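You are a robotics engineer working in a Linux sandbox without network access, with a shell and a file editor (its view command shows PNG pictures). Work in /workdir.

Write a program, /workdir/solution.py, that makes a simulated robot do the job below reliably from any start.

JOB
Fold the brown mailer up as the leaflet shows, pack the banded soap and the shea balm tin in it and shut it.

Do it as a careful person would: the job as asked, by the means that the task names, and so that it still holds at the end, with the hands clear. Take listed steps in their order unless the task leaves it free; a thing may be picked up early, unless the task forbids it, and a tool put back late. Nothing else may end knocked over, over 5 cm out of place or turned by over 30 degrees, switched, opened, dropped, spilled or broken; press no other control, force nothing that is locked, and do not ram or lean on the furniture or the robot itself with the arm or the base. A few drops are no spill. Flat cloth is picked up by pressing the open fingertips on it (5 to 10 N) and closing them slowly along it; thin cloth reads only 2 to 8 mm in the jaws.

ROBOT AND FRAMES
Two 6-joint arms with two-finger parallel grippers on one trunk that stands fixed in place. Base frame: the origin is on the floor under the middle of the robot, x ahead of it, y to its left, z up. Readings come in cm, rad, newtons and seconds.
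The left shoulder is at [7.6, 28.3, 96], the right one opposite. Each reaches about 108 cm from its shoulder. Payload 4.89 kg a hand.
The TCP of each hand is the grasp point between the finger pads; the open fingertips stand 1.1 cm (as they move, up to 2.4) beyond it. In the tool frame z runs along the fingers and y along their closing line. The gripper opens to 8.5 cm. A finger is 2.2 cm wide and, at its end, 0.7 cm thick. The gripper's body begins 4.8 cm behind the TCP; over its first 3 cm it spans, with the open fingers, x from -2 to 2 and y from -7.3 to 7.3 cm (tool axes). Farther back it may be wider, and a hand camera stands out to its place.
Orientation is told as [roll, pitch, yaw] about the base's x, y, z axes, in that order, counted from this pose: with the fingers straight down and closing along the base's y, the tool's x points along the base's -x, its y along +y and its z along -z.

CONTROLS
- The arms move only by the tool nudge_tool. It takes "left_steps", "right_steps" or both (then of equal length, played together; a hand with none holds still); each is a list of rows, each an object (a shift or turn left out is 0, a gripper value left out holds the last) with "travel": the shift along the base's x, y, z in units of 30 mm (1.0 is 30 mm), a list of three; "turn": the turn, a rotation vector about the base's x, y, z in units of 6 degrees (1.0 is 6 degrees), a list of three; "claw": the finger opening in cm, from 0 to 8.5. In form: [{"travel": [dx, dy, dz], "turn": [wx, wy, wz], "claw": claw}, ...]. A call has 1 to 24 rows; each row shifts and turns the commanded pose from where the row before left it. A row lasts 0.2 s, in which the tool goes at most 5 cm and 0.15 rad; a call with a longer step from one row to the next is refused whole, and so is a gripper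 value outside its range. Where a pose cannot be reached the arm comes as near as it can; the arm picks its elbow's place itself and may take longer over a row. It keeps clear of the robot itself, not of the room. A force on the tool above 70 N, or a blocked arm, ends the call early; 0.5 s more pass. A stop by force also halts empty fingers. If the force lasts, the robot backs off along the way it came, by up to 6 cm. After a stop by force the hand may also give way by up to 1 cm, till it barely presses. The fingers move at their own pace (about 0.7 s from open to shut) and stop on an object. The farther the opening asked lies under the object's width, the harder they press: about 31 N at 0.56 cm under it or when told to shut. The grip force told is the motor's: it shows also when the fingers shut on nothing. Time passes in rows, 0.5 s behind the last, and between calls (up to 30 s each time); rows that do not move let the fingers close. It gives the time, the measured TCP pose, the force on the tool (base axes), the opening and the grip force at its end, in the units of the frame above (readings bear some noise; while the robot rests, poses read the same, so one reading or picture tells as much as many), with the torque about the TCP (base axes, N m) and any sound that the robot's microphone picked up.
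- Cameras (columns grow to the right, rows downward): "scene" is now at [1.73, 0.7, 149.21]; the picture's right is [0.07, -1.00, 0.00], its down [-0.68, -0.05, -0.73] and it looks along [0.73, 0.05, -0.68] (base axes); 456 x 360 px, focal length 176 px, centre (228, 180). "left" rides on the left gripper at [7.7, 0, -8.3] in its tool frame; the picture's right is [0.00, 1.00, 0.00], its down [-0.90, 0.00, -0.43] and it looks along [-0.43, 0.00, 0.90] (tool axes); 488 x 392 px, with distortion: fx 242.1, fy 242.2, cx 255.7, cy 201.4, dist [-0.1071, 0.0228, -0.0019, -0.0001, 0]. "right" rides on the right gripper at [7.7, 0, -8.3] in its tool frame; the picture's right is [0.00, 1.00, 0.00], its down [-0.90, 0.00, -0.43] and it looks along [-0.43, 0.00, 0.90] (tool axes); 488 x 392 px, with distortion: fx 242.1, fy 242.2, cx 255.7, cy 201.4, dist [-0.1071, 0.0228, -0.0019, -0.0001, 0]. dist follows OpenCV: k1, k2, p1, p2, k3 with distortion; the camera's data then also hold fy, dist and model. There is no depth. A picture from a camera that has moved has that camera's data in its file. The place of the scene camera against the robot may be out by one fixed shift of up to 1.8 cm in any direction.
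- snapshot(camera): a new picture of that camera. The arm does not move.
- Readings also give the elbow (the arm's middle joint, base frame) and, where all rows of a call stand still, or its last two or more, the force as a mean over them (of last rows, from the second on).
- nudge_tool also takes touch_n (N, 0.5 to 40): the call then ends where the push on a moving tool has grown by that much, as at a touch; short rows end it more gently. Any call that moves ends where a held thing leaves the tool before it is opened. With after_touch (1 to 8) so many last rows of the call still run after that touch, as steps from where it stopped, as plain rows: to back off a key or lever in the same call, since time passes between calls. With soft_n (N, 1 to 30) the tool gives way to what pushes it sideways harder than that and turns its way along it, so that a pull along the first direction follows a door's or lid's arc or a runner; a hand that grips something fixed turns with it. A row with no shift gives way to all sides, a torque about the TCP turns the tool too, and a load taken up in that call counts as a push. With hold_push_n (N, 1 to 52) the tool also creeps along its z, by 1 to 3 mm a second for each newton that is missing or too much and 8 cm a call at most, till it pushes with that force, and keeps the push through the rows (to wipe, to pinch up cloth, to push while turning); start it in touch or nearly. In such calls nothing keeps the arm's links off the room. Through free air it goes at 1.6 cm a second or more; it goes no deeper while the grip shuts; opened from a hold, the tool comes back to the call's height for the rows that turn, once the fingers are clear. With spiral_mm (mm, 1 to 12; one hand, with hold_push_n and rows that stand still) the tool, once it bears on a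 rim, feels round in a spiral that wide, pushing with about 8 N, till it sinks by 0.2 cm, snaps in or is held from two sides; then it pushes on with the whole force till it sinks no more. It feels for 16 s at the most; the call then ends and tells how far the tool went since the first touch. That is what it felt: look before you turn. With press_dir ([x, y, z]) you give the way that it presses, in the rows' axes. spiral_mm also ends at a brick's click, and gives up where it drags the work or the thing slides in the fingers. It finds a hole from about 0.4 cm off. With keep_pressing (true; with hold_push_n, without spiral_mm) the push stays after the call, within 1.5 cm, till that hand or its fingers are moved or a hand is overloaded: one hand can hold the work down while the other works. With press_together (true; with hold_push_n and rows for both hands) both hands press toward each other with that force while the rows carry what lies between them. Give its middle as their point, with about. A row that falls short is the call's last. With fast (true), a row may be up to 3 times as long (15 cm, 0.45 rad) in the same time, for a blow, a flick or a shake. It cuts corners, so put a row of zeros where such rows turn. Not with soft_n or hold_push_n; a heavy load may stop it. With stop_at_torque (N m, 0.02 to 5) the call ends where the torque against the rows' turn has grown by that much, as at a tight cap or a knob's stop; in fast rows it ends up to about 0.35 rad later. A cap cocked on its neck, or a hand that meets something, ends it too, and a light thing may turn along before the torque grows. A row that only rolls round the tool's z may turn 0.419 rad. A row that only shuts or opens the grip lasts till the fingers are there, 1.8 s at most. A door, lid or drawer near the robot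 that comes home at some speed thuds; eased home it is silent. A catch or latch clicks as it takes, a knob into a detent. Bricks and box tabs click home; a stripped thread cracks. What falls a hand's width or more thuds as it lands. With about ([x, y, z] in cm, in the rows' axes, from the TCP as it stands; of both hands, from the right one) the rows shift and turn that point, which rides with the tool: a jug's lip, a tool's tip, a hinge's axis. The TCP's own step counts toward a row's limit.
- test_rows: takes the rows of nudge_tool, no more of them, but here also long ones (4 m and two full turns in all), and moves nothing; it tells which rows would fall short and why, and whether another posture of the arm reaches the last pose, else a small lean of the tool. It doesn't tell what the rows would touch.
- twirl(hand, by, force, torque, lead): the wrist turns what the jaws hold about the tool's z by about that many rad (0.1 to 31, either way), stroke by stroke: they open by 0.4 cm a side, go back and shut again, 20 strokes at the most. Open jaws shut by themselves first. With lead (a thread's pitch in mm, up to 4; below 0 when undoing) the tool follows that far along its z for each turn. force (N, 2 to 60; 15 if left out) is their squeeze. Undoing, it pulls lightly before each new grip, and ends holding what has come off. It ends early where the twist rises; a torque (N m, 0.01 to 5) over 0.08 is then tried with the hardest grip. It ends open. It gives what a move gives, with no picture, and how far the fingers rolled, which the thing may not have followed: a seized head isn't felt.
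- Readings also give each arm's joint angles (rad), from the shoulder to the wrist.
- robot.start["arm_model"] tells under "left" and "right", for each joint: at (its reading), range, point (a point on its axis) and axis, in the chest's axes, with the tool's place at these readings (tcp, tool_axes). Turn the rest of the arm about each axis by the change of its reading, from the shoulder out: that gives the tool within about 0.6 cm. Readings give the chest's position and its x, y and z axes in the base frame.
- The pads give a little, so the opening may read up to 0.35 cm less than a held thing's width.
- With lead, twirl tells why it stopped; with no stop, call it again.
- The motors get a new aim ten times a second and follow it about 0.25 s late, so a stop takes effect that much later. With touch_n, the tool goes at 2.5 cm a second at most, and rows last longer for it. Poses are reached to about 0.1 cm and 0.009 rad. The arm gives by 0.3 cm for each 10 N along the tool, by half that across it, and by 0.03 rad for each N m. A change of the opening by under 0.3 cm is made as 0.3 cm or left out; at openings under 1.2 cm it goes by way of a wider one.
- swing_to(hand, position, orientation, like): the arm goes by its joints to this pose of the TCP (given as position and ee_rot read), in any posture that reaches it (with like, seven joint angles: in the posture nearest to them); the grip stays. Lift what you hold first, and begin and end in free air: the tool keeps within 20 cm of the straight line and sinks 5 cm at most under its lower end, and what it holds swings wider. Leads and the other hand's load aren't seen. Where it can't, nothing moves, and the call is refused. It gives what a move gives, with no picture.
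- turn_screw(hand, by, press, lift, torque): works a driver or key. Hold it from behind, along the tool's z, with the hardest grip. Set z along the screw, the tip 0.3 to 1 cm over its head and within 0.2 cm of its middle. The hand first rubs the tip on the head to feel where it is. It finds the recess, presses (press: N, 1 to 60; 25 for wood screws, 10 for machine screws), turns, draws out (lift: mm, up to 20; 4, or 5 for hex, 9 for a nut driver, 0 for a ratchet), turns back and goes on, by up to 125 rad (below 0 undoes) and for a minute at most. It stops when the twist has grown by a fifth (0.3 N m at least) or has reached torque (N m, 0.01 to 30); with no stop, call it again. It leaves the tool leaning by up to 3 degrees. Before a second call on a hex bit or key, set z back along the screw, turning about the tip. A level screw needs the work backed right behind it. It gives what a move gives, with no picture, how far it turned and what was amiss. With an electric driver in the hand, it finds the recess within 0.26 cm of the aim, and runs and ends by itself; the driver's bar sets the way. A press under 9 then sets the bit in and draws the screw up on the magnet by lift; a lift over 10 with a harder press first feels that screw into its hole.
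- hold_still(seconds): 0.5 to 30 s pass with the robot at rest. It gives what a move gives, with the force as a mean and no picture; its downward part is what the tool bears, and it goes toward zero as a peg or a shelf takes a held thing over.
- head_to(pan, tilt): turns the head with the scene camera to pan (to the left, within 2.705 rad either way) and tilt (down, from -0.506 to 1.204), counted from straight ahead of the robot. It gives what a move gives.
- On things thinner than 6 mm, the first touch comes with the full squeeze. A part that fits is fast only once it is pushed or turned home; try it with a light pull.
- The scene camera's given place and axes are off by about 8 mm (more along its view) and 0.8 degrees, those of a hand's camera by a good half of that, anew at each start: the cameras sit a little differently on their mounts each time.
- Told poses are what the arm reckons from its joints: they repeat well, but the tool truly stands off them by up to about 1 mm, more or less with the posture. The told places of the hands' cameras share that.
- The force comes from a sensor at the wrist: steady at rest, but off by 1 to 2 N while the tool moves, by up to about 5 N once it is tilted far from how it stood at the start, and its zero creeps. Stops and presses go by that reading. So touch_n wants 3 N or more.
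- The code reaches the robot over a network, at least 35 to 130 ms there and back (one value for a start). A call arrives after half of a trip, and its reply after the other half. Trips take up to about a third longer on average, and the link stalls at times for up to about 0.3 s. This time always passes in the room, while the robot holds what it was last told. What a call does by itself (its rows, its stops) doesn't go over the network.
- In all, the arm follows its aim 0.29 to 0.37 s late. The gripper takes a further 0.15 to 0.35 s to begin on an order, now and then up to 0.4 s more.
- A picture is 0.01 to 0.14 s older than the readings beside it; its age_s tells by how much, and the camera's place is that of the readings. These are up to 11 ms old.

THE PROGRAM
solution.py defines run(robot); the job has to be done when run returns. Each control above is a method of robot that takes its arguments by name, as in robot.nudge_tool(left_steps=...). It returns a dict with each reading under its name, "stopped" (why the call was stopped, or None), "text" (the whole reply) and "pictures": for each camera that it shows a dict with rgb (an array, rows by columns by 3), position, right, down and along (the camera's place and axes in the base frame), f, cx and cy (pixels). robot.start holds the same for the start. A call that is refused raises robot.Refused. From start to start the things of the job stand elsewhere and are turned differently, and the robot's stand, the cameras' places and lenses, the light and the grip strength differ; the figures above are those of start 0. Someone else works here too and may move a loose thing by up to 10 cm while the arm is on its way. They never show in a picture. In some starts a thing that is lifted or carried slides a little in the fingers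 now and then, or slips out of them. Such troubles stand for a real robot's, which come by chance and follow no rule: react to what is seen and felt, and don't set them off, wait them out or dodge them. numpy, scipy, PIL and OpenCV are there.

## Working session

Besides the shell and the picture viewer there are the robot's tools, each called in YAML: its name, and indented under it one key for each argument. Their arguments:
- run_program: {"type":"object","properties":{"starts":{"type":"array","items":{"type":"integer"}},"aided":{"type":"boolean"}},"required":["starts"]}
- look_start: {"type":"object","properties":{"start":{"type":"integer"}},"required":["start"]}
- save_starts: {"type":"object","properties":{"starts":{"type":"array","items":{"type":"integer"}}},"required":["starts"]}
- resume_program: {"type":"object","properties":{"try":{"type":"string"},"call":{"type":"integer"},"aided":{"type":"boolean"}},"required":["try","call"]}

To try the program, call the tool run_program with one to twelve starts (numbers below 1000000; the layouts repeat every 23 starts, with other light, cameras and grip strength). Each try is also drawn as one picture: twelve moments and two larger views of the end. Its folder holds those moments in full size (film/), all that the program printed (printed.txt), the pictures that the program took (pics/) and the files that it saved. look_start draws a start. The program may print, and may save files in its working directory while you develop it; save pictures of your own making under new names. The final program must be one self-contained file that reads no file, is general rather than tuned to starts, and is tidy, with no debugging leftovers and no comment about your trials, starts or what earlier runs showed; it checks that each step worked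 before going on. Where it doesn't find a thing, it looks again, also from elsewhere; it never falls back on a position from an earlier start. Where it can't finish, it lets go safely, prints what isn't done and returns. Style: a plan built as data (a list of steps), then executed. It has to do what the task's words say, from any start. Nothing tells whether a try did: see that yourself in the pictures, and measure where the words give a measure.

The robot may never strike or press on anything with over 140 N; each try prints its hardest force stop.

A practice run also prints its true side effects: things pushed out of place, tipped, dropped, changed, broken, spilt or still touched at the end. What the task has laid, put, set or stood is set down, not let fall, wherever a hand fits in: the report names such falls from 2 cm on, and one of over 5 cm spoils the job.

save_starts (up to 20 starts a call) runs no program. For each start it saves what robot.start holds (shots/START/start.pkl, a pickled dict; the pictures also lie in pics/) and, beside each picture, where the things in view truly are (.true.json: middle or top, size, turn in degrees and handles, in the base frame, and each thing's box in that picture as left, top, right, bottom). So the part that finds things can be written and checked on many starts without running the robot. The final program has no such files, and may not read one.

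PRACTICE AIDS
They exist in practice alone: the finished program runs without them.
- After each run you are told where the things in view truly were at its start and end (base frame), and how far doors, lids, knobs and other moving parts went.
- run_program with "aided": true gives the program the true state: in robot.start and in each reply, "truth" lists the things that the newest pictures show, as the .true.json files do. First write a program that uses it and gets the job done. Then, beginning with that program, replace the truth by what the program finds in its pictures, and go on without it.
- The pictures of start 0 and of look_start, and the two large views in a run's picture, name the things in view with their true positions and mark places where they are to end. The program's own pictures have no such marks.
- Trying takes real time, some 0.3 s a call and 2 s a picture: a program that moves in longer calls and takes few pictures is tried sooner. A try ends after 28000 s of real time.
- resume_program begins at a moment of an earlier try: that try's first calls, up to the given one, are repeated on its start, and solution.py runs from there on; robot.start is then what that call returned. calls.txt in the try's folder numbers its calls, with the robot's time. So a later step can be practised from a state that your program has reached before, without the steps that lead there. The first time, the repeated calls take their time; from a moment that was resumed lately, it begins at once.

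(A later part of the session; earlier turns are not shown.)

```bash
cd /workdir && cat src/e_folds.py src/f_plan.py
```

```text
# ---------------------------------------------------------------- steps: holding the mailer

def require_pinched(job, side, layers):
    require(abs(job.width(side) - layers * CARD) < 0.12 + 0.08 * layers, "the fingers missed the card")


def press_on(job, side, point, axes, way_in):
    """Hold the mailer down at a point with the shut fingers."""
    contact = Pose(vec(*point) + (abs(axes[2]) @ (1.1, 0.7, 0)) * Z, axes)
    job.move(side, [contact.moved(*offset) for offset in way_in] + [contact.moved(0, 0, 0.5)])
    job.move(side, [contact.moved(0, 0, -1.3)], stride=0.5)
    require(job.push(side) > 5, "the fingers do not bear on the mailer")


def pinch(job, side, pose, way_in, layers):
    job.work_side(side, [pose.opened(4).moved(*offset) for offset in way_in])
    job.work_side(side, [pose] * 7)
    require_pinched(job, side, layers)
    job.work_side(side, [pose.moved(0, 0, -0.5)])
    job.holder = side


def hold_front_wall(job):
    pose = Pose(vec(4, -WALL_HINGE, 3.4), leaning(0, 45, 0))
    pinch(job, FAR, pose, [(0, -1.5, 7), (0, -0.5, 0)], layers=1)
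    job.state["front"] = 90


def hold_side_wall(job, side):
    pose = Pose(vec(8.47, -0.8, 3.3), leaning(270, 22, 270))
    pinch(job, side, pose, [(6, -6, 9), (0, -2.5, 5.5), (0, 0, 0)], layers=3)


def let_go(job):
    side, job.holder = job.holder, None
    job.move(side, [job.here(side).moved(0, 0, 0.4)])
    job.set_claw(side, 4)
    pose = job.here(side).moved(0, 0, 3).backed(3.5)
    job.move(side, [pose, pose.moved(12 * side, -7, 2)])


def turn_mailer(job, angle, depth):
    """Slide the held mailer round to an angle from the work place and a depth on the table."""
    goal = job.table @ shift(0, depth - job.work[1, 3], 0) @ job.work @ turn(Z, angle)
    change = np.linalg.inv(job.frame) @ goal
    grip = job.here(job.holder)
    way = [grip.via(shift(*share * change[:3, 3]) @ turn(Z, share * bearing(change[:, 0])))
           for share in sweep(0, 1, 0.17)]
    job.move(job.holder, [pose.moved(0, 0, 0.5) for pose in way] + way[-1:])
    require_pinched(job, job.holder, layers=3)
    job.state.update(x=goal[0, 3], y=goal[1, 3], yaw=bearing(goal[:, 1]) - 90)


# ---------------------------------------------------------------- steps: folding

UPRIGHT = {"front": 90, "back": 90}


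def confirm(job, side, folds):
    """Look whether the mailer shows these folds. The near camera also measures its place anew."""
    picture = job.look_at_mailer((4 * side, 0, 3), 36, 270 + 55 * side, side=side, least_tilt=20)
    before = {key: value for key, value in job.state.items() if side == NEAR or key not in MOUNT}
    state = fit_finely([picture], fit_roughly(picture, {**before, **folds}, PLACE), PLACE)
    job.state.update(state if side == NEAR else folds)


def behind(panel, point, axes, angles, gap=0):
    """Shut fingers that lie against the outer face of a panel, at a point of the flat blank."""
    fold = folding(panel, angles)
    x, y, z = -fold[:3, 2] @ axes
    bulk = max(1.1 * abs(x) + 0.7 * abs(y), 0.8 * abs(x) + 1.3 * abs(y) + 0.6 * z)
    return Pose(apply(fold, vec(*point, -bulk - gap)), axes)


def raise_back_wall(job):
    """Tip the blank over the table's edge, pinch the wing that rises, and swing the wall up by it."""
    def fork(angle):
        twist = np.interp(angle, (0, 60), (0, 42))
        pose = Pose(vec(-11, 16.3, CARD / 2), pointing(heading(-twist), heading(270 - twist)))
        wing = np.interp(angle, (50, 150), (40, -15))
        return pose.backed(-1.5).via(folding(("wing", NEAR), {"back": angle, ("wing", NEAR): wing}))

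    axes = leaning(-60, 50, -60)
    toe = Pose(PRESS_POINT - 1.1 * axes[:, 0], axes)
    lever = -job.on_table(apply(job.frame, PRESS_POINT))[1]
    jaws = fork(0).moved(0, 0, 3.2).opened(7.5)
    job.move_both({FAR: [toe.moved(3, -5, 9), toe.moved(0, 0, 2), toe.moved(0, 0, 0.6)],
                   NEAR: [jaws.moved(-6, 0, 9), jaws.moved(-6, 0, 2), jaws.moved(-5, 0, 0)]})
    job.move(FAR, [toe.moved(0, 0, -0.32 * lever)], stride=0.25)
    job.move(NEAR, [jaws], stride=1.5)
    job.move(NEAR, [jaws.opened(0)] * 7)
    job.move_both({FAR: [toe.moved(0, 0, 0.2), toe.moved(0, 0, 1.5)], NEAR: [fork(0)] * 2}, stride=0.5)
    require_pinched(job, NEAR, layers=1)
    press_on(job, FAR, (2.5, -4, CARD), leaning(-60, 65, -60), [(0, 0, 1.2)])
    job.move(NEAR, [fork(angle) for angle in sweep(0, 135, 6.2)])
    job.move(NEAR, [fork(angle) for angle in sweep(135, 75, 6)])
    job.set_claw(NEAR, 4)
    job.move(NEAR, [job.here(NEAR).backed(7)])
    job.state["back"] = 62


def crease_back_wall(job):
    """Bend the back wall far over and keep it there, so that it springs back to upright."""
    def finger(angle):
        axes = leaning(140, np.interp(angle, (80, 150), (45, 15)), 140)
        return behind("back", (-4, 9.9), axes, {"back": angle})

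    job.move(NEAR, [finger(60).moved(*offset) for offset in ((-13, 2, 6), (-11, 4, 1), (0, 3, 0))])
    job.move(NEAR, [finger(angle) for angle in (*sweep(60, 140, 10), *sweep(145, 180, 5))])
    job.arms.wait(12)
    job.move(NEAR, [finger(angle) for angle in sweep(177, 80, 12.2)] + [finger(80).moved(-12, 3, 5)])
    lifted_off = job.here(FAR).moved(0, 0, 3)
    job.move_both({FAR: [lifted_off, lifted_off.moved(6, -10, 0)],
                   NEAR: [finger(80).moved(-16, 0, 8), finger(80).moved(-18, -8, 11)]})
    confirm(job, NEAR, {"back": 88, "lid": -8, ("wing", NEAR): 7,
                        ("back ear", NEAR): -42, ("back ear", FAR): -42})


def raise_front_wall(job):
    """Scoop the front wall up from under the table's edge, and bend it well past upright."""
    def finger(angle):
        axes = leaning(-70, np.interp(angle, (30, 140), (60, 35)), -70)
        return behind("front", (5, -9.45), axes, {"front": angle})

    press_on(job, NEAR, (0, 2.4, CARD), leaning(210, 32, 270), [(-10, -4, 12), (0, 0, 9)])
    job.move(FAR, [finger(0).moved(*offset) for offset in ((2, -6, 2), (2, -5, -1.5), (0, 0, -1.5))])
    job.move(FAR, [finger(angle) for angle in sweep(0, 155, 10)])
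    job.move(FAR, [finger(angle) for angle in sweep(145, 55, 15)] + [finger(55).moved(5, -5, 7)])
    lifted_off = job.here(NEAR).moved(0, 0, 9)
    job.move(NEAR, [lifted_off, lifted_off.moved(-8, -5, 4)])
    confirm(job, NEAR, {"front": 72})


def fold_ears(job, side):
    """Sweep each ear in far past square and keep it there, so that it stays square."""
    for ear, end, lean, start in (("front ear", -1, (-15, 0), -10), ("back ear", 1, (5, -25), -48)):
        def finger(angle, gap=0):
            axes = leaning(np.interp(angle, (0, 90), lean), 45, 270)
            return behind((ear, FAR), (12.1, 6.6 * end), axes, {**UPRIGHT, (ear, FAR): angle}, gap)

        way_in = [finger(start, 2).moved(*offset) for offset in ((6, -1, 5), (4.5, 0.5, 2), (0, 0, 0))]
        job.work_side(side, way_in + [finger(angle) for angle in sweep(start, 160, 14)])
        job.arms.wait(5)
        job.work_side(side, [finger(angle) for angle in (140, 115, 90, 60)] + [finger(60).moved(5, 0, 3)])
    confirm(job, side, {("front ear", side): 90, ("back ear", side): 90})


def roll_side(job, side):
    """Stand the outer wall up, roll the inner wall over the ears and press its tab home."""
    def jaws(u, z, tilt, claw=4.6):
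        """Open fingers, placed by the tip of the outer one."""
        tip = vec(u, 0, z) + claw / 2 * vec(-cos(tilt), 0, sin(tilt))
        return Pose(tip, leaning(0, tilt, 270), claw)

    def lifting(angle):
        return jaws(SIDE_HINGE + 9 * cos(angle), 9 * sin(angle), 50)

    seated = job.here(-side)
    tipped = seated.moved(0, 0, 0.5).via(turn(Y, -7 * side, vec(-SIDE_HINGE * side, 0, 0)))
    job.move_both({side: [jaws(24, z, 50).via(mirror(side)) for z in (9, 0.9)], -side: [seated, tipped]})
    job.work_side(side, [jaws(17.8, 0.9, 50)], stride=1.5)
    job.move(-side, [seated], stride=0.4)
    job.work_side(side, [lifting(angle) for angle in sweep(10, 98, 8)])
    job.work_side(side, [lifting(angle) for angle in sweep(90, 45, 15)] + [jaws(21, 9.5, 50), jaws(23, 3, 50)])
    clicks = job.arms.clicks
    job.work_side(side, [jaws(16, 3, 50), jaws(12, 4.8, 50)], stride=1)
    job.work_side(side, [jaws(9, 4.8, 50)], stride=0.6)
    job.work_side(side, [jaws(9, 4.8, tilt) for tilt in sweep(43, 0, 7.2)])
    job.work_side(side, [jaws(9, 3.8, 0, 3.5)] * 2 + [jaws(9, z, 0, 3.1) for z in (2.8, 2.2, 1.6, 1.1)])
    job.work_side(side, [jaws(9, 1.2, 0, 2.4)] * 2)
    job.work_side(side, [jaws(9, 1.3, 0, 1.7)] * 2)
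    job.work_side(side, [jaws(8.62, 1.3, 0, 0.3)])
    job.set_claw(side, 3)
    job.work_side(side, [jaws(9.9, 7.3, 0, 3)])
    job.work_side(side, [jaws(8.2, z, 0, 0) for z in (*[7.3] * 5, 6.6, 6.2, 5.9, 5.6, 5.4)])
    job.work_side(side, [jaws(8.2, 9, 0, 0), jaws(14, 11, 0, 0).moved(0, -5, 0)])
    require(job.arms.clicks > clicks, "the tab did not click home")
    job.state.update({(part, side): 90 for part in ("outer", "top", "inner")}, back=89.5)


def fold_wing(job, side):
    """Stroke a wing in with one finger, then squeeze it onto the lid between both."""
    axes = pointing(heading(220), heading(-50))

    def jaws(out, up, claw=4):
        """Open fingers, placed by where the front one meets the wing, counted from its hinge."""
        tip = vec(WING_HINGE + 0.7 + out, 15.45, CARD / 2 + up - claw / 2)
        return Pose(tip, axes, claw).via(folding("lid", job.state))

    job.work_side(side, [jaws(11, 8), jaws(10, 2), jaws(8, -2.5), jaws(3.5, -2.5)])
    job.work_side(side, [jaws(3.5 * cos(angle), 3.5 * sin(angle) - 0.7) for angle in sweep(0, 90, 15)]
                  + [jaws(out, 2.8) for out in sweep(-0.7, -2.8, 0.71)])
    job.work_side(side, [jaws(-2.8, claw - CARD / 2, claw) for claw in (3, 2.3, 1.8, 1.3, 1.3)])
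    job.arms.wait(4)
    squeezed = job.width(side)
    job.work_side(side, [jaws(out, 2.8) for out in (*[-2.8] * 4, -1.5, 0, 3, 6, 9)] + [jaws(11, 10)])
    require(squeezed < 1.8, "the wing did not fold")
    job.state["wing", side] = 93


def fold_tuck(job):
    """Pinch the tuck flap and bend it forward while the lid gives way backward."""
    def grip(lid, tuck):
        pose = Pose(vec(-4, TUCK_HINGE + 2, CARD / 2), pointing(-Y, -X))
        return pose.via(folding("tuck", {**UPRIGHT, "lid": lid, "tuck": tuck}))

    lid = job.state["lid"]
    jaws = grip(lid, 0).opened(6)
    job.move(NEAR, [jaws.backed(6).moved(-14, -4, 0), jaws.backed(6), jaws])
    job.move(NEAR, [grip(lid, 0)] * 6)
    require_pinched(job, NEAR, layers=1)
    job.move(NEAR, [grip(lid + share * (-52 - lid), share * 108) for share in sweep(0, 1, 0.07)])
    job.arms.wait(4)
    job.move(NEAR, [grip(-25 - 27 * share, 62 + 46 * share) for share in sweep(1, 0, 0.2)])
    jaws = grip(-25, 62).opened(4)
    job.move(NEAR, [jaws] * 4 + [jaws.backed(7)])
    confirm(job, NEAR, {"lid": -25, "tuck": 60})


def shut_lid(job):
    """Push the lid over with one finger, squeeze the tuck flap in with the other, and press."""
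    def jaws(lid, claw, tilt):
        """Open fingers, placed by where the rear one bears on the lid."""
        rear = apply(folding("lid", {**UPRIGHT, "lid": lid}), vec(0, TUCK_HINGE - 3.3, 0))
        return Pose(rear - claw / 2 * vec(0, cos(tilt), sin(tilt)), leaning(270, tilt, 180), claw)

    def corner(lid, tuck):
        return jaws(lid, 6.6 * cos(tuck / 2) + 0.25, lid + tuck / 2 - 90)

    start = jaws(job.state["lid"], 8.5, -15)
    job.move(NEAR, [jaws(job.state["lid"], 8.5, 0).moved(-3, -2, 12)])
    press_on(job, FAR, (8.9, -1, 6.1), leaning(0, 35, 270), [(10, -8, 9), (3, -2, 5)])
    job.move(NEAR, [start.moved(0, 3, 8), start.moved(0, 2.5, 0)])
    job.move(NEAR, [jaws(lid, 8.5, -15) for lid in sweep(job.state["lid"], 50, 5)])
    job.move(NEAR, [corner(50, tuck) for tuck in sweep(55, 115, 5)])
    job.move(NEAR, [corner(lid, 115) for lid in sweep(53, 68, 3)])
    job.move(NEAR, [jaws(68, claw, tilt) for claw, tilt in ((4.3, 31), (4.8, 26), (5.4, 21), (6, 15), (6, 15))])
    job.move(NEAR, [jaws(lid, 6, 10) for lid in sweep(72, 93, 2)])
    job.arms.wait(10)
    job.move(NEAR, [jaws(lid, 6, 10) for lid in sweep(90, 75, 3)] + [jaws(75, 6, 10).moved(-4, 0, 9)])
    lifted_off = job.here(FAR).moved(0, 0, 5)
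    job.move(FAR, [lifted_off, lifted_off.moved(10, -8, 6)])
    confirm(job, NEAR, {"lid": 90, "tuck": 90})


# ---------------------------------------------------------------- the plan

class Step(NamedTuple):
    name: str
    action: Callable
    arguments: tuple = ()
    tries: int = 1


PLAN = [
    Step("find the mailer", spot_blank),
    Step("measure the mailer and the table", survey, tries=3),
    Step("clear the tin away", clear_away, (TIN,), tries=4),
    Step("clear the soap away", clear_away, (SOAP,), tries=4),
    Step("slide the mailer to the table's edge", slide_blank, tries=2),
    Step("raise the back wall", raise_back_wall),
    Step("crease the back wall", crease_back_wall),
    Step("raise the front wall", raise_front_wall),
    Step("hold the front wall", hold_front_wall),
    Step("fold the near ears in", fold_ears, (NEAR,)),
    Step("roll and lock the near side", roll_side, (NEAR,)),
    Step("let the front wall go", let_go),
    Step("hold the near side", hold_side_wall, (NEAR,)),
    Step("turn the far side to its hand", turn_mailer, (-20, 8)),
    Step("fold the far ears in", fold_ears, (FAR,)),
    Step("roll and lock the far side", roll_side, (FAR,)),
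    Step("fold the far wing", fold_wing, (FAR,)),
    Step("slide the mailer back onto the table", turn_mailer, (0, 10.4)),
    Step("let the near side go", let_go),
    Step("hold the far side", hold_side_wall, (FAR,)),
    Step("fold the near wing", fold_wing, (NEAR,)),
    Step("fold the tuck flap", fold_tuck),
    Step("let the far side go", let_go),
    Step("make room for packing", rest_hand, (FAR,)),
    Step("pack the soap", pack, (SOAP,), tries=4),
    Step("pack the tin", pack, (TIN,), tries=4),
    Step("shut the lid", shut_lid),
]


def withdraw(job, side):
    """Open a hand that is at the work and draw it back along its fingers."""
    if job.state and job.here(side).tip[2] < 22:
        job.set_claw(side, min(job.width(side) + 2, 8.5))
        pose = job.here(side).backed(6)
        job.move(side, [pose, pose.moved(0, 0, 5)], stride=1.5)


def attempt(job, step):
    for _ in range(step.tries):
        try:
            step.action(job, *step.arguments)
            return True
        except (Trouble, job.robot.Refused) as trouble:
            print(f"{step.name}: {trouble}")
            for side in SIDES:
                if side != job.holder:
                    withdraw(job, side)
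    return False


def run(robot):
    job = Job(robot)
    for index, step in enumerate(PLAN):
        if not attempt(job, step):
            if job.holder:
                let_go(job)
            print("Not done: " + "; ".join(rest.name for rest in PLAN[index:]))
            return
    print("The mailer is folded, packed and shut.")
```

```bash
cd /workdir && cat dev/build.py dev/hook.py dev/dry.py dev/log.sh dev/pics.py dev/vt.py dev/kin.py dev/mock.py
```

```text
"""build.py [final] | [stop=N] [from=RUN:STEP] [extra=file]"""
import sys, glob, pickle, base64
a = dict(x.split('=') if '=' in x else (x, 1) for x in sys.argv[1:])
s = ''.join(open(f).read() for f in sorted(glob.glob('/workdir/src/*.py')))
if 'final' not in a:
    r = ''
    if 'from' in a:
        d, i = a['from'].split(':'); m = pickle.load(open(f'/workdir/runs/{d}/marks.pkl', 'rb'))[int(i)]; r = base64.b64encode(m).decode(); print('resume', d, pickle.loads(m)[:2])
    s += open('/workdir/dev/hook.py').read() + f"STOP = {a.get('stop', -1)}\nRESUME = {r!r}\n" + (open(a['extra']).read() if 'extra' in a else '')
open('/workdir/solution.py', 'w').write(s)


# ---- dev hook
import sys, pickle, time, json, base64
LOG = open('log.txt', 'w')
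def log(*a): print(*a, file=LOG); LOG.flush()
SHORT = {'front wall':'F','back wall':'B','lid':'L','tuck flap':'T','left outer wall':'lo','left wall top':'lt','left inner wall':'li','right outer wall':'ro','right wall top':'rt','right inner wall':'ri','left front ear':'lfe','right front ear':'rfe','left back ear':'lbe','right back ear':'rbe','left lid wing':'lw','right lid wing':'rw'}
class Spy:
    def __init__(s, r, n): s.r = r; s.start = r.start; s.Refused = r.Refused; s.n = n; s.shown = {}; s.job = None; s.was = {}; s.shots = []
    def __getattr__(s, name):
        def call(**k):
            f = sys._getframe(1); who = []
            while f:
                if f.f_code.co_name not in ('move', 'move_both', 'work_side', 'snap', 'wait', 'set_claw', 'look_at_mailer', 'look_at_table'): who.append(f'{f.f_code.co_name}:{f.f_lineno}')
                f = f.f_back
            if getattr(s.r, 'dry', 0) is True: s.r.tag = who[0] + '<' + who[1]; s.r.job = s.job
            o = getattr(s.r, name)(**k); s.n += 1; j = s.job; t = f"#{s.n} {who[0][:6]}{who[0][who[0].index(':'):]}"
            if not j or not j.state: return o
            inv = np.linalg.inv(j.frame); T = {x['name']: x for x in o.get('truth', [])}
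            if name == 'snapshot': t += ' snap'; s.shots.append(dict(n=s.n, who=who[:3], state=dict(j.state), truth=T, shot=o['pictures'][k['camera']], near=k['camera'] == j.near))
            else:
                for side, h in j.hands.items():
                    moving = any(np.abs(r['travel'] + r['turn']).max() > 1e-6 or 'claw' in r for r in k.get(h + '_steps', [])); F = inv[:3, :3] @ o[h + '_force']; w = o[h + '_gripper_width']
                    if moving:
                        R = Rotation.from_euler('xyz', o[h + '_ee_rot']).as_matrix() @ HAND_DOWN
                        t += ' %s(%.1f %.1f %.1f)' % ('NF'[side > 0], *apply(inv, o[h + '_position'] + finger_overhang(w) * R[:, 2])) + (f' w{w:.2f}' if w > 0.02 else '')
                    if np.linalg.norm(F) > 3.5: t += ' %s[%.0f %.0f %.0f]' % ('nf'[side > 0], *F)
            if 'brown mailer' in T:
                m = T['brown mailer']; d = vec(*apply(inv, vec(*m['centre']))[:2], (m['yaw'] - j.state['yaw'] + 180) % 360 - 180, m['tilt'])
                if (abs(d - s.was.get('m', 0)) > (0.15, 0.15, 1.1, 1.1)).any(): t += ' OFF(%.1f %.1f y%.0f t%d)' % tuple(d); s.was['m'] = d
            for n in ('banded soap', 'shea balm tin'):
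                if n in T and np.linalg.norm(vec(*T[n]['centre']) - s.was.get(n, 0)) > 0.35:
                    s.was[n] = T[n]['centre']; t += ' %s(%.1f %.1f %.1f y%d t%d)' % (n.split()[-1], *apply(inv, vec(*T[n]['centre'])), (T[n]['yaw'] - j.state['yaw']) % 180, T[n]['tilt'])
            for n, v in SHORT.items():
                if 'brown mailer ' + n in T:
                    a = T['brown mailer ' + n]['now']
                    if abs(a - s.shown.get(v, 0)) > 1.4: t += f' {v}={a:.0f}'; s.shown[v] = a
            extra = [l for l in o['text'].split('\n') if l and name != 'snapshot' and not l.startswith(('clock', 'left_', 'right_', 'chest', 'head', 'left joints', 'right joints', 'stops so far'))]
            log(t, *['touch' if 'as much as was' in e else 'LEFT-TOOL' if 'left the tool' in e else e[:150] for e in extra])
            return o
        return call
def run(robot):
    t0 = time.time(); first, n, saved = pickle.loads(base64.b64decode(RESUME)) if RESUME else (0, 0, None)
    spy = Spy(robot, n)
    if saved:
        spy.start = {**saved.pop('start'), **robot.start}; aim = saved.pop('aim')
        first = [s.name for s in PLAN].index(first)
    job = spy.job = Job(spy)
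    if saved:
        job.__dict__.update(saved); job.items = {k: Find(*v) for k, v in job.items.items()}; job.arms.aim = {h: Pose(*p) for h, p in aim.items()}
        if job.overview: job.overview = Picture(job.overview)
    marks = {}; globals()['print'] = lambda *a, **k: (__import__('builtins').print(*a, **k), k or log('PRINT', *a))
    try:
        for index, step in list(enumerate(PLAN))[first:]:
            d = {k: v for k, v in job.__dict__.items() if k not in ('robot', 'arms')}
            d.update(items={k: tuple(v) for k, v in job.items.items()}, overview=job.overview.shot if job.overview and index < 5 else None, aim={h: tuple(p) for h, p in job.arms.aim.items()},
                     start={k: v for k, v in {**spy.start, **job.arms.reply}.items() if k not in ('pictures', 'truth')})
            marks[index] = pickle.dumps((step.name, spy.n, d)); log(f'== {index} {step.name} (call {spy.n})')
            if index == STOP: break
            if not attempt(job, step): log('FAILED'); break
            if step.action is survey: log('z %.2f' % job.state['z'], 'work', job.work[:2, 3].round(1), round(bearing(job.work[:, 0])), 'span', job.free_span, 'near', job.near)
        else: log('DONE')
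    finally:
        if getattr(robot, 'dry', 0) is not True: pickle.dump(marks, open('marks.pkl', 'wb')); pickle.dump(spy.shots, open('shots.pkl', 'wb'))
        log('end', ' '.join(f'{k}={v:.0f}' for k, v in spy.shown.items()), 'real %.0f s' % (time.time() - t0))
"""dry run of solution.py with faked vision: checks reach, roll, arm gap, table/tray/leaflet clearance"""
import sys, os, importlib.util
os.environ['CANON'] = '0'
sys.path.insert(0, '/workdir/dev')
from mock import *
TRAY = {15: ([49.5, 60.1, 75.4], -45), 21: ([62.5, 27.5, 75.4], -90)}
def dry(i):
    spec = importlib.util.spec_from_file_location('sol', '/workdir/solution.py'); m = importlib.util.module_from_spec(spec); spec.loader.exec_module(m)
    r = Mock(i); T = {t['name']: t for t in r.start.pop('truth')}; r.o.pop('truth')
    c, y = TRAY.get(i) or (T['gift tray']['centre'], T['gift tray']['yaw'])
    tb = m.shift(*c[:2], 74) @ m.turn(m.Z, y) @ m.shift(0, -19.4, 0); inv = np.linalg.inv(tb); r.tn = tb[:3, 1]; r.tc = r.tn @ tb[:3, 3]
    def boxd(P, lo, hi):
        d = np.maximum(np.array(lo) - P, P - np.array(hi)); return np.linalg.norm(np.maximum(d, 0), axis=-1) + np.minimum(d.max(-1), 0)
    def things(P):
        Q = m.apply(inv, P); L = m.apply(m.turn(m.X, 35, m.vec(0, 42, 0)), Q)
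        return np.minimum(boxd(Q, (-9.7, 5, -9), (9.7, 33.8, 2.8)), boxd(L, (27, 42, -2), (66, 44, 33)))
    table = r.above; r.above = lambda P: np.minimum(table(P), things(P))
    true = {id(m.BLANK): T['brown mailer'], id(m.BAND): T['banded soap'], id(m.LABEL): T['shea balm tin']}
    m.search = lambda p, look, *a: m.Find(0.9, m.vec(*true[id(look)]['centre'][:2], 74), true[id(look)]['yaw'] * (look is not m.LABEL))
    m.fit_roughly = m.fit_finely = lambda p, s, *a: dict(s)
    class Pic:
        def __init__(s, shot): s.shot = None
        def at(s, P, st): return np.where((things(P) < 0)[..., None], [0.3, 0.3, -1], 0)
    class Ed:
        def __init__(s, *a): pass
        def agreement(s, *a): return 1
    m.Picture = Pic; m.Edges = Ed; m.shows = lambda *a: True
    m.find_table_edge = lambda p, st, sh: tb @ m.shift(m.apply(inv, m.placing(st)[:3, 3])[0], 0, 0)
    b = T['brown mailer']; first = [m.apply(m.shift(*b['centre']) @ m.turn(m.Z, b['yaw']), m.OUTLINE[::4]), m.vec(T['banded soap']['centre'], T['shea balm tin']['centre'])]
    m.bare_room = lambda p, g, st: np.min([things(g), m.distance_to(g, first[0]), m.distance_to(g, first[1]) - 3.5, 76 - m.apply(inv, g)[..., 0]], 0) - 0.7
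    def require(c, msg):
        if not c and any(w in msg for w in ('free spot', 'no view', 'slide into')): raise m.Trouble(msg)
    m.require = require
    feel = m.feel_table; m.feel_table = lambda j, s: (feel(j, s), 74)[1]
    carry = m.carry_and_set_down
    def cs(j, item, way, goal):
        t = true[id(item.look)]; a = j.arms.aim[j.near]; Q = goal.axes @ a.axes.T; t['centre'] = goal.tcp + Q @ (t['centre'] - a.tcp); t['yaw'] += m.bearing(Q[:, 0])
        if V: print('   ', item.name, 'tilt %.0f' % np.degrees(np.arccos(-a.axes[2, 2])), 'w', goal.claw, 'to', m.apply(inv, t['centre'])[:2].round(0))
        return carry(j, item, way, goal)
    m.carry_and_set_down = cs
    nxt = m.next_push
    def np_(j):
        p = nxt(j)
        if p: F = j.frame @ m.turn(m.Z, np.degrees(p.angle), m.vec(p.pivot.real, p.pivot.imag, 0)); b['centre'] = F[:3, 3]; b['yaw'] = m.bearing(F[:, 1]) - 90
        if V: print('    push', p and p.length, m.apply(inv, m.vec(*b['centre']))[:2].round(1), round(b['yaw'] - y))
        return p
    m.next_push = np_
    m.run(r); print('dry', i, r.job.near, r.n, 'calls %.0f s' % r.o['clock'])
V = os.environ.get('V'); os.chdir('/tmp')
for i in sys.argv[1:]: dry(int(i))
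#!/bin/bash
cd /workdir; d=$(ls -d runs/$1* | tail -1); echo $(date +%T) $d "last call: $(tail -1 $d/calls.txt)"; cat $d/log.txt
import sys, glob
from PIL import Image, ImageDraw
# usage: pics.py [run prefix] [slice] [cols] [scale]
a=sys.argv[1:]+[None]*4
d=sorted(glob.glob('runs/'+(a[0] if a[0] and a[0]!='-' else '')+'*'))[-1]
fs=[f for f in sorted(glob.glob(d+'/pics/*.png')) if '/000_' not in f]
if a[1] and a[1]!='-':
    fs=eval('fs['+a[1]+']') if ':' in a[1] else [fs[int(i)] for i in a[1].split(',')]
cols=min(int(a[2] or 4),len(fs)); s=float(a[3] or 1)
w,h=int(488*s),int(392*s)
W=Image.new('RGB',(w*cols,h*((len(fs)+cols-1)//cols)))
for j,f in enumerate(fs):
    im=Image.open(f).convert('RGB')
    if 'scene' not in f: im=im.rotate(180)
    im=im.resize((w,h),Image.LANCZOS); ImageDraw.Draw(im).text((4,h-14),f.split('/')[-1],fill=(255,255,0))
    W.paste(im,(w*(j%cols),h*(j//cols)))
W.save('v/a.png'); print(d,len(fs))
import sys, glob, json, pickle, time
exec(open('/workdir/src/a_geometry.py').read()); exec(open('/workdir/src/b_vision.py').read())
from PIL import Image
np.set_printoptions(precision=2,suppress=True,linewidth=200)
def load(f):
    c=json.load(open(f.replace('.png','.json'))); c['rgb']=np.array(Image.open(f).convert('RGB')); return Picture(c)
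def true_place(T):
    P,Q=[[0,0]],[T['brown mailer']['centre'][:2]]
    for n,p in (('left outer wall',(-8.8,0)),('right outer wall',(8.8,0)),('left wall top',(-14.6,0)),('right wall top',(14.6,0)),('front wall',(0,-5.15)),('back wall',(0,5.15)),('lid',(0,10.95)),('tuck flap',(0,20.9))):
        if 'brown mailer '+n in T: P.append(p); Q.append(T['brown mailer '+n]['pivot'][:2])
    P=np.array(P)@[1,1j]; Q=np.array(Q)@[1,1j]; y=np.angle(np.vdot(P-P.mean(),Q-Q.mean())); c=Q.mean()-P.mean()*np.exp(1j*y)
    return vec(c.real,c.imag,74,np.degrees(y))
def overlay(p,state,s=2):
    im=cv2.resize(np.ascontiguousarray(p.shot['rgb']),None,fx=s,fy=s,interpolation=cv2.INTER_CUBIC); e=Edges(p,state,3); q=e.project(e.points,state); ok=e.found&(abs(e.misses(state))<2.5)
    for a,v,f in zip(q,e.visible,ok):
        if v: cv2.circle(im,tuple(int(t) for t in np.round((a+.5)*s-.5)),1,(0,255,0) if f else (255,0,0),-1)
    return im[::-1,::-1]
def pics(d): return [load(f) for f in sorted(glob.glob(d+'/pics/*.png')) if '/000_' not in f]
import numpy as np
from scipy.spatial.transform import Rotation as Rot
def unit(v):
    v = np.asarray(v, float); return v / np.linalg.norm(v)
def zx(z, x):
    z = unit(z); x = np.asarray(x, float); x = unit(x - z * (x @ z))
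    return np.column_stack([x, np.cross(z, x), z])
def rz(d): return Rot.from_euler('z', d, degrees=True).as_matrix()
def sd(a): return np.sin(np.radians(a))
def cd(a): return np.cos(np.radians(a))
UP = np.array([0, 0, 1.0])
def chain(h, tcp, R):
    s = 1 if h == 'left' else -1
    B = np.array([6.0, 42.0 * s, 96.0]); z = R[:, 2]
    W = tcp - 24.2 * z; d = (W - B)[:2]; r = np.linalg.norm(d)
    phi = np.arctan2(d[1], d[0]) + s * np.arcsin(min(1, 13.4 / r))
    e = np.array([np.cos(phi), np.sin(phi), 0]); n = np.array([-e[1], e[0], 0]); m = -s * n
    a5 = unit(np.cross(z, n)); P4 = W - 10 * a5
    x, y = (P4 - B) @ e, P4[2] - 96; D = np.hypot(x, y)
    a = np.arctan2(y, x) + np.arccos(np.clip((42.5**2 + D * D - 39.2**2) / (2 * 42.5 * D), -1, 1))
    E = B + 42.5 * (np.cos(a) * e + np.sin(a) * UP); F = P4 - 12.7 * m
    q6 = s * np.arctan2(np.cross(a5, -R[:, 0]) @ -z, a5 @ -R[:, 0])
    fa = np.arctan2(F[2] - E[2], (F - E) @ e)
    q4 = np.pi / 2 + np.arctan2(a5[2], a5 @ e) - fa
    caps = dict(upper=(B + 13.8 * m, E + 13.8 * m, 5), elbow=(E + 2.7 * m, E + 14.7 * m, 5.5), fore=(E + 0.7 * m, F, 3.8), w1=(F - 2 * m, F + 12 * m, 4),
                w2=(P4 - a5, W + a5, 4), w3=(W - 2 * z, W + 8 * z, 4), body=(W + 10 * z, W + 15 * z, 4.2),
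                link=(tcp - 7 * z - 5.3 * R[:, 1], tcp - 7 * z + 5.3 * R[:, 1], 2), fing=(tcp - 5 * z, tcp + 1 * z, 1.5), cam=(tcp - 10 * z + 7.7 * R[:, 0], tcp - 10 * z + 4 * R[:, 0], 2.5))
    return dict(slack=81.7 - D, q6=q6, q4=q4, sing=np.degrees(np.arcsin(np.linalg.norm(np.cross(z, n)).clip(0, 1))), caps=caps, phi=phi)
def segd(a, b, c, d):
    u, v, w = b - a, d - c, a - c
    A, Bq, C, D, E = u @ u, u @ v, v @ v, u @ w, v @ w
    den = A * C - Bq * Bq
    s = np.clip((Bq * E - C * D) / den, 0, 1) if den > 1e-9 else 0
    t = np.clip((Bq * s + E) / C, 0, 1); s = np.clip((Bq * t - D) / A, 0, 1)
    return np.linalg.norm(w + s * u - t * v)
def gap(cl, cr):
    return min((segd(a[0], a[1], b[0], b[1]) - a[2] - b[2], i, j) for i, a in cl['caps'].items() for j, b in cr['caps'].items())
def lean(az, tilt, cam):
    """wrist leans towards azimuth az by tilt; camera side towards azimuth cam"""
    return Rot.from_rotvec(np.radians(tilt) * np.array([-sd(az), cd(az), 0])).as_matrix() @ zx([0, 0, -1], [cd(cam), sd(cam), 0])
if __name__ == '__main__':
    R0 = np.diag([-1., 1, -1])
    for h, p in (('left', [52.31, 33.86, 100.01]), ('right', [53.25, -17.46, 105.06])):
        c = chain(h, np.array(p), R0); print(c['q6'], c['q4'], c['slack'], c['caps']['fore'])
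import sys, os, json, pickle, importlib.util
import numpy as np
sys.path.insert(0, '/workdir/dev')
import kin, geo
from scipy.spatial.transform import Rotation as Rot
DOWN = np.diag([-1.0, 1, -1])
def tip_length(w): return np.sqrt(5.7 ** 2 - (w / 2 - 0.6) ** 2) - 3.28
def hand_points(w):
    t = tip_length(w); P = []
    for sx in (-1, 1):
        for sy in (-1, 1):
            P += [(sx * 1.1, sy * (w / 2 + 0.7), t), (sx * 0.8, sy * (w / 2 + 1.3), t - 0.6), (sx * 1.35, sy * (w / 2 + 3.1), t - 5.0), (sx * 1.35, sy * 6.3, -7.5),
                  (7.7 + 1.5, sy * 2.2, -8.3 + sx * 1.3 - 1)]
    return np.array(P)
class Refused(Exception): pass
class Mock:
    dry = True; Refused = Refused
    def __init__(s, i):
        s.start = pickle.load(open(f'/workdir/shots/{i}/start.pkl', 'rb')); T = {}
        for c in ('scene', 'left', 'right'):
            for t in json.load(open(f'/workdir/shots/{i}/pics/000_{c}.true.json'))['things']: T[t['name']] = t
        if os.environ.get('CANON', '1') == '1':
            g = T.setdefault('gift tray', dict(name='gift tray', centre=[53, 56.6, 75.4], yaw=-45)); e = np.exp(1j * np.radians(g['yaw'])); c = complex(*g['centre'][:2]) + (38.5 - 9j) * e
            T = {k: v for k, v in T.items() if not k.startswith('brown mailer ')}
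            T['brown mailer'].update(centre=[c.real, c.imag, 74.1], yaw=g['yaw'] - 30)
        g = T.get('gift tray', dict(centre=[53, 56.6, 75.4], yaw=-45)); a = np.radians(g['yaw']); s.tn = np.array([-np.sin(a), np.cos(a), 0]); s.tc = s.tn @ g['centre'] - 18
        s.start['truth'] = list(T.values()); s.o = dict(s.start); s.tag = ''; s.n = 0; s.i = i; s.trace = []; s.ang = {}; s.bot = None
        s.p = {h: np.array(s.o[h + '_position']) for h in ('left', 'right')}; s.R = {h: Rot.from_euler('xyz', s.o[h + '_ee_rot']).as_matrix() @ DOWN for h in s.p}; s.w = {h: 8.5 for h in s.p}
    def above(s, P):
        d = np.c_[P[:, 2] - 74, s.tc - P @ s.tn]; return np.linalg.norm(np.maximum(d, 0), axis=1) + np.minimum(d.max(1), 0)
    def reply(s):
        for h in s.p:
            s.o[h + '_position'] = list(s.p[h]); s.o[h + '_ee_rot'] = list(Rot.from_matrix(s.R[h] @ DOWN).as_euler('xyz')); s.o[h + '_gripper_width'] = s.w[h]
        s.o['text'] = ''; s.n += 1; return dict(s.o)
    def nudge_tool(s, left_steps=None, right_steps=None, **k):
        rows = dict(left=left_steps, right=right_steps); bad = {}; hit = {}
        def note(key, v, lim, extra=''):
            if v < lim and (key not in bad or v < bad[key][0]): bad[key] = (v, extra)
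        n = len(left_steps or right_steps); assert n <= 24
        for i in range(n):
            C = {}
            for h in s.p:
                if rows[h]:
                    r = rows[h][i]; d = np.array(r.get('travel', [0, 0, 0])) * 3; w = np.radians(np.array(r.get('turn', [0, 0, 0])) * 6.)
                    assert np.linalg.norm(d) <= 5 and np.linalg.norm(w) <= 0.15, (d, w)
                    s.p[h] = s.p[h] + d; s.R[h] = Rot.from_rotvec(w).as_matrix() @ s.R[h]; s.w[h] = r.get('claw', s.w[h])
                c = C[h] = kin.chain(h, s.p[h], s.R[h])
                if rows[h] and any(np.abs(r.get('travel', [0])).max() + np.abs(r.get('turn', [0])).max() > 1e-6 or 'claw' in r for r in rows[h]):
                    note(h + ' slack', c['slack'], 0.4); note(h + ' q6', 3.05 - abs(c['q6']), 0.06); note(h + ' sing', c['sing'], 18)
                    if s.bot and s.bot.holder != h:
                        M = s.bot.M
                        for key, v in geo.touches(M.T @ (s.p[h] - s.bot.o), M.T @ s.R[h], s.w[h], s.ang).items():
                            if key[0] != 'pad' or not s.tag: hit.setdefault((h[0], *key), i)
                    z = s.above(s.p[h] + hand_points(s.w[h]) @ s.R[h].T)
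                    z = z.reshape(4, 5).min(0); note(h + ' low', min(z[2:]) - min(z[0], 0), 0.6, int(np.argmin(z[2:])))
                    for nm in ('w1', 'w2', 'w3', 'body'):
                        a, b, r = c['caps'][nm]; note(h + ' wrist low', s.above(np.linspace(a, b, 5)).min() - r, 3.5 if nm != 'body' else 0.3, nm)
            g = kin.gap(C['left'], C['right']); note('gap', g[0], 2.2, g[1:])
        s.trace.append((s.tag, {h: (s.p[h].copy(), s.R[h].copy(), s.w[h]) for h in s.p}))
        if bad: print(f'start {s.i} #{s.n + 1} {s.tag}:', '; '.join(f'{k} {v[0]:.1f} {v[1]}' for k, v in bad.items()))
        if hit and not s.tag.endswith('!'): print(f'   #{s.n + 1} {s.tag} ({n} rows) touches:', ' '.join(f'{k[0]}.{k[1]}/{k[2]}@{v}' for k, v in hit.items()))
        s.o['clock'] += 0.2 * n + 0.7
        return s.reply()
    def snapshot(s, camera): return s.reply()
    def hold_still(s, seconds): return s.reply()
    def head_to(s, pan, tilt): return s.reply()
if __name__ == '__main__':
    os.chdir('/tmp')
    for i in sys.argv[1:]:
        spec = importlib.util.spec_from_file_location('sol', '/workdir/solution.py'); m = importlib.util.module_from_spec(spec); spec.loader.exec_module(m)
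        r = Mock(int(i)); m.run(r); print('dry', i, 'done', r.n, 'calls %.0f s' % r.o['clock'])
```

```bash
cd /workdir && cat dev/e3_041.py; ls runs | tail -12; ls shots | head -30
```

```text
def back_wall(b):
    n, c = b.table_edge()
    RH = lean(-60, 50, -60); toe = -1.1 * RH[:, 0]; p = vec(6.5, -9.9, 0.3)
    tilt = lambda a, pose: about(-c * n, rot(np.cross(n, Z), a), pose)
    def fork(a, beta, w): return folded('lw', (vec(-11, 16.3, 0.15) + 1.5 * heading(-beta), zx(heading(-beta), heading(270 - beta))), B=a, lw=w)
    f = fork(0, 0, 40)
    b.both({'right': [(p + toe + 8 * Z, RH, 0), (p + toe + 0.6 * Z, RH)], 'left': [(*moved(f, [-5, 0, 10]), 6.5), moved(f, [-5, 0, 3.2])]})
    b.path('right', [(tilt(a, (p, RH))[0] + toe, RH) for a in np.linspace(0, 11, 4)], tag='tilt')
    b.path('left', [moved(f, 3.2 * Z)], step=1.5)
    b.path('left', [moved(f, 3.2 * Z)] * 6, claw=0, tag='close')
    b.both({'right': [(p + toe + 0.2 * Z, RH), (p + toe + 1.5 * Z, RH)], 'left': [f, f]}, step=0.5, tag='down')
    b.hold('right', (2.5, -4), lean(-60, 65, -60), claw=0, z0=2.5, depth=1.3)
    arc = lambda a: fork(a, np.interp(a, [0, 60], [0, 42]), np.interp(a, [50, 150], [40, -15]))
    for a0, a1 in ((0, 135), (135, 75)):
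        b.path('left', [arc(a) for a in np.linspace(a0, a1, abs(a1 - a0) // 6 + 1)], tag=f'a{a1}')
    b.grip('left', 4)
    b.shift('left', -7 * b.here('left')[1][:, 2], tag='out')
def overbend(b):
    face = lambda a: against('B', (-4, 9.9), lean(140, np.interp(a, [80, 150], [45, 15]), 140), B=a)
    b.state(B=60, lw=10)
    b.path('left', [moved(face(60), [-13, 2, 6]), moved(face(60), [-11, 4, 1]), moved(face(60), [0, 3, 0])], claw=0, tag='behind')
    b.path('left', [face(a) for a in range(60, 141, 10)], tag='b140!')
    b.path('left', [face(a) for a in range(145, 181, 5)], tag='b180!')
    for i in range(4): b.shift('left', [0, 0, -0.4], tag='more!')
    b.path('left', [face(a) for a in range(177, 80, -12)] + [moved(face(80), [-12, 3, 5])], tag='off!')
    b.state(B=90, L=-15, lbe=-45, rbe=-45)
    b.unhold(3 * Z, [6, -10, 0])
def front_wall(b):
    b.hold('left', (0, 2.4), lean(210, 32, 270), claw=0, z0=10, via=[(vec(-19, -1, 12), lean(200, 30, 220)), (vec(-12, 0, 10), lean(210, 32, 270))], depth=1.3)
    face = lambda a: against('F', (5, -9.45), lean(-70, np.interp(a, [30, 140], [60, 35]), -70), F=a)
    b.path('right', [moved(face(0), [2, -6, 2]), moved(face(0), [2, -5, -1.5]), moved(face(0), [0, 0, -1.5])], claw=0, tag='under')
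    b.path('right', [face(a) for a in range(0, 91, 10)], tag='f90')
    b.path('right', [face(a) for a in np.linspace(100, 155, 7)], tag='f155')
    b.path('right', [face(a) for a in range(145, 54, -15)] + [moved(face(55), [2, -3, 7])], tag='off')
    b.unhold(9 * Z, [-10, -6, 2])
def pinch_front(b, s):
    h = HAND[s]; f = mirror(s, (vec(4, -5.15, 3.4), lean(0, 45, 0)))
    b.path(h, [moved(f, [0, -1.5, 7]), moved(f, [0, -0.5, 0])], claw=4)
    b.path(h, [f] * 7, claw=0, tag='pinch')
    b.shift(h, -0.5 * Z, tag='seat'); b.holder = h
def let_go(b):
    h = b.holder; b.holder = None; s = -1 if h == 'left' else 1
    b.shift(h, 0.4 * Z); b.grip(h, 4); b.shift(h, [0, -0.5, 6], [9 * s, -3, 1], tag='gone')
def ears(b, s):
    h = HAND[s]
    for name, sv, az, a0, top in (('rfe', -1, 0, -10, 160), ('rbe', 1, -25, -48, 160)):
        face = lambda a, gap=0: mirror(s, against(name, (12.1, sv * 6.6), lean(np.interp(a, [0, 90], [min(15 * sv, 5), az]), 45, 270), gap, F=90, B=90, **{name: a}))
        b.path(h, [moved(face(a0, 2), [6 * s, -1, 5]), moved(face(a0, 2), [4.5 * s, 0.5, 2]), face(a0, 2)] + [face(a) for a in np.linspace(a0, top, 14)], claw=0, tag='ear'); b.wait(4)
        b.path(h, [face(a) for a in (140, 115, 90, 60)] + [moved(face(60), [5 * s, 0, 3])], tag='off'); b.snap(h); b.state(**{h[0] + name[1:]: 90})
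def side(b, s):
    h = HAND[s]; H = HAND[-s]; W = 4.6
    def outer(u, z, tilt, w=W):
        R = lean(0, tilt, 270)
        return mirror(s, (vec(u, 0, z) + w / 2 * vec(-cd(tilt), 0, sd(tilt)), R, w))
    seat = b.here(H); up = about(vec(-8.8 * s, 0, 0), rot(Y, -7 * s), moved(seat, 0.5 * Z))
    b.both({h: [outer(24, 9, 50), outer(24, 0.9, 50)], H: [seat, up]}, tag='tilt')
    b.path(h, [outer(17.8, 0.9, 50)], step=1.5)
    b.path(H, [seat], step=0.4, tag='seat')
    b.path(h, [outer(8.8 + 9 * cd(a), 9 * sd(a), 50) for a in range(10, 106, 8)], tag='up')
    b.path(h, [outer(8.8 + 9 * cd(a), 9 * sd(a), 50) for a in range(90, 44, -15)] + [outer(21, 9.5, 50), outer(23, 3, 50)], tag='off')
    b.path(h, [outer(16, 3, 50), outer(12, 4.8, 50)], step=1, tag='plough')
    b.path(h, [outer(9.0, 4.8, 50)], step=0.6, tag='over')
    b.path(h, [outer(9.0, 4.8, t) for t in (43, 36, 29, 22)], tag='t22')
    b.path(h, [outer(9.0, 4.8, t) for t in (15, 8, 0)], tag='t0')
    b.path(h, [outer(9.0, 3.8, 0, 3.5)] * 2 + [outer(9.0, z, 0, 3.1) for z in (2.8, 2.2, 1.6, 1.1)], tag='down')
    b.path(h, [outer(9.0, 1.2, 0, 2.4)] * 2, tag='2.4')
    b.path(h, [outer(9.0, 1.3, 0, 1.7)] * 2, tag='1.7')
    b.go(h, vec(8.47 * s, 0, 1.3), b.here(h)[1], claw=0.3, tag='shut!')
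    c = h[0]; b.state(**{c + k: 90 for k in ('o', 't', 'i')})
    b.grip(h, 3, tag='open!'); R = b.here(h)[1]
    b.go(h, vec(8.4 * s, 0, 7.3), R); b.path(h, [(vec(8.2 * s, 0, z), R) for z in (7.3, 7.3, 7.3, 7.3, 7.3, 6.6, 6.2, 5.9, 5.6, 5.5)], claw=0, tag='press')
    b.shift(h, 3 * Z, [9 * s, -2, 2], tag='off'); b.snap(h)
def carry(b, du, dv, yaw):
    h = b.holder; p = b.here(h); way = lambda t: moved(about(0 * Z, rz(yaw * t), p), [du * t, dv * t, 0])
    b.path(h, [moved(way(t), 0.5 * Z) for t in np.linspace(0, 1, 7)] + [way(1)], tag='carry!')
    b.o = b.o + b.M @ [du, dv, 0]; b.M = b.M @ rz(yaw)
def crease(b, s, name, root, out, R, L=-12, squeeze=1.0):
    h = HAND[s]; half = 1.1 * abs(R[:, 0] @ out)
    def at(d, n, w=4): return mirror(s, folded('L', (vec(*root, 0.15 + n - w / 2) + (d + half) * out, R, w), B=89, L=L))
    b.path(h, [at(8, 2), at(6.5, -2), at(3.5, -2)], tag='behind')
    b.path(h, [at(3.5 * cd(a), 3.5 * sd(a) - 0.7) for a in range(0, 91, 15)], tag='w90!'); b.state(**{name: 135})
    b.path(h, [at(-d, 2.8) for d in (0.7, 1.4, 2.1, 2.8)], tag='w135')
    b.path(h, [at(-2.8, max(w, 0.8) - 0.15, w) for w in (3, 2.3, 1.6, squeeze, squeeze)], tag='crease'); b.wait(4)
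    b.path(h, [at(-2.8, 2.8)] * 4 + [at(d, 2.8) for d in (-1.5, 0, 3, 6, 9)], tag='off!'); b.state(**{name: 97})
def wing(b, s): crease(b, s, HAND[s][0] + 'w', (7.7, 15.45), X, zx(heading(220), heading(-50)), squeeze=1.3)
def tuck(b, s, L=-8):
    h = HAND[s]; R = zx(heading(218), heading(-52))
    at = lambda L, T, back=0, w=0: mirror(s, folded('T', (vec(4.8, 23.7, 0.15) - back * R[:, 2], R, w), B=89, L=L, T=T))
    b.path(h, [at(L, 0, 9, 7), at(L, 0, 0, 7)], tag='over')
    b.path(h, [at(L, 0)] * 6, tag='pinch')
    b.path(h, [at(L + (-60 - L) * t, 145 * t) for t in np.linspace(0, 1, 16)], tag='crease!'); b.state(L=-60, T=145); b.path(h, [at(-60, 145)], tag='chk'); b.wait(4)
    b.path(h, [at(5 - 65 * t, 80 + 65 * t) for t in np.linspace(1, 0, 6)] + [at(-12, 80)], tag='back!'); b.state(L=-8, T=80)
    b.path(h, [at(-12, 80, 0, 3)] * 4 + [at(-12, 80, 9, 3)], tag='off')
def lid(b, u=0, L0=-25):
    h = 'left'
    def pushing(L, w, tilt, a=3.3):
        R = lean(270, tilt, 180); return folded('L', (vec(u, 20.9 - a, 0), R), B=90, L=L)[0] + w / 2 * vec(0, -cd(tilt), -sd(tilt)), R, w
    corner = lambda L, T: pushing(L, 6.6 * cd(T / 2) + 0.25, L + T / 2 - 90)
    b.path(h, [moved(pushing(L0, 8.5, 0), [0, -2, 9]), moved(pushing(L0, 8.5, 0), [0, 3, 7]), moved(pushing(L0, 8.5, -15), [0, 2.5, 0])], tag='over')
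    b.path(h, [pushing(L, 8.5, -15) for L in range(L0, 51, 5)], tag='L50!')
    for T0, T1 in ((50, 80), (80, 100), (100, 115)): b.path(h, [corner(50, T) for T in range(T0 + 5, T1 + 1, 5)], tag=f'T{T1}!')
    b.snap(h)
    b.path(h, [corner(L, 115) for L in range(53, 69, 3)], tag='enter!'); b.snap(h)
    b.path(h, [pushing(68, w, t) for t, w in ((31, 4.3), (26, 4.8), (21, 5.4), (15, 6), (15, 6))], tag='free!'); b.snap(h)
    for L0, L1 in ((70, 84), (84, 88), (88, 92)): b.path(h, [pushing(L, 6, 10) for L in range(L0 + 2, L1 + 1, 2)], tag=f'L{L1}!')
    b.wait(4)
    b.path(h, [pushing(L, 6, 5) for L in range(90, 69, -3)], tag='ease!'); b.shift(h, 8 * Z, tag='off!'); b.snap(h)
def pinch_side(b, s):
    h = HAND[s]; f = mirror(s, (vec(8.47, -0.8, 3.3), lean(270, 22, 270)))
    b.path(h, [moved(f, [3 * s, -5, 7]), moved(f, [0, -2.5, 5.5]), f], claw=4)
    b.path(h, [f] * 7, claw=0, tag='pinch!')
    b.shift(h, -0.5 * Z, tag='seat!'); b.holder = h
def let_side(b):
    h = b.holder; b.holder = None; s = -1 if h == 'left' else 1
    b.shift(h, 0.4 * Z, tag='!'); b.grip(h, 4); b.shift(h, [0, -2.5, 5.5], [7 * s, -3, 2], tag='gone')
038_start8
039_start8
040_start8
041_start8
042_start0
042_start12
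042_start15
042_start16
042_start21
042_start22
042_start7
042_start9
0
1
10
11
12
13
14
15
16
17
18
19
2
20
21
22
3
4
5
6
7
8
9
```

```bash
cd /workdir && ls runs/042_start0/pics && python3 - <<'E'
from PIL import Image
import glob
fs=[sorted(glob.glob(f'runs/042_start{i}/pics/*.png')) for i in (0,9,12,21)]
W=Image.new('RGB',(488*2,392*2))
for j,f in enumerate(fs):
    f=[x for x in f if '/000_' not in x][0]
    W.paste(Image.open(f).convert('RGB').rotate(180),(488*(j%2),392*(j//2)))
W.save('v/a.png')
E
```

```text
000_left.json
000_left.png
000_right.json
000_right.png
000_scene.json
000_scene.png
003_left.json
003_left.png
006_left.json
006_left.png
008_left.json
008_left.png
011_left.json
011_left.png
013_left.json
013_left.png
016_left.json
016_left.png
```

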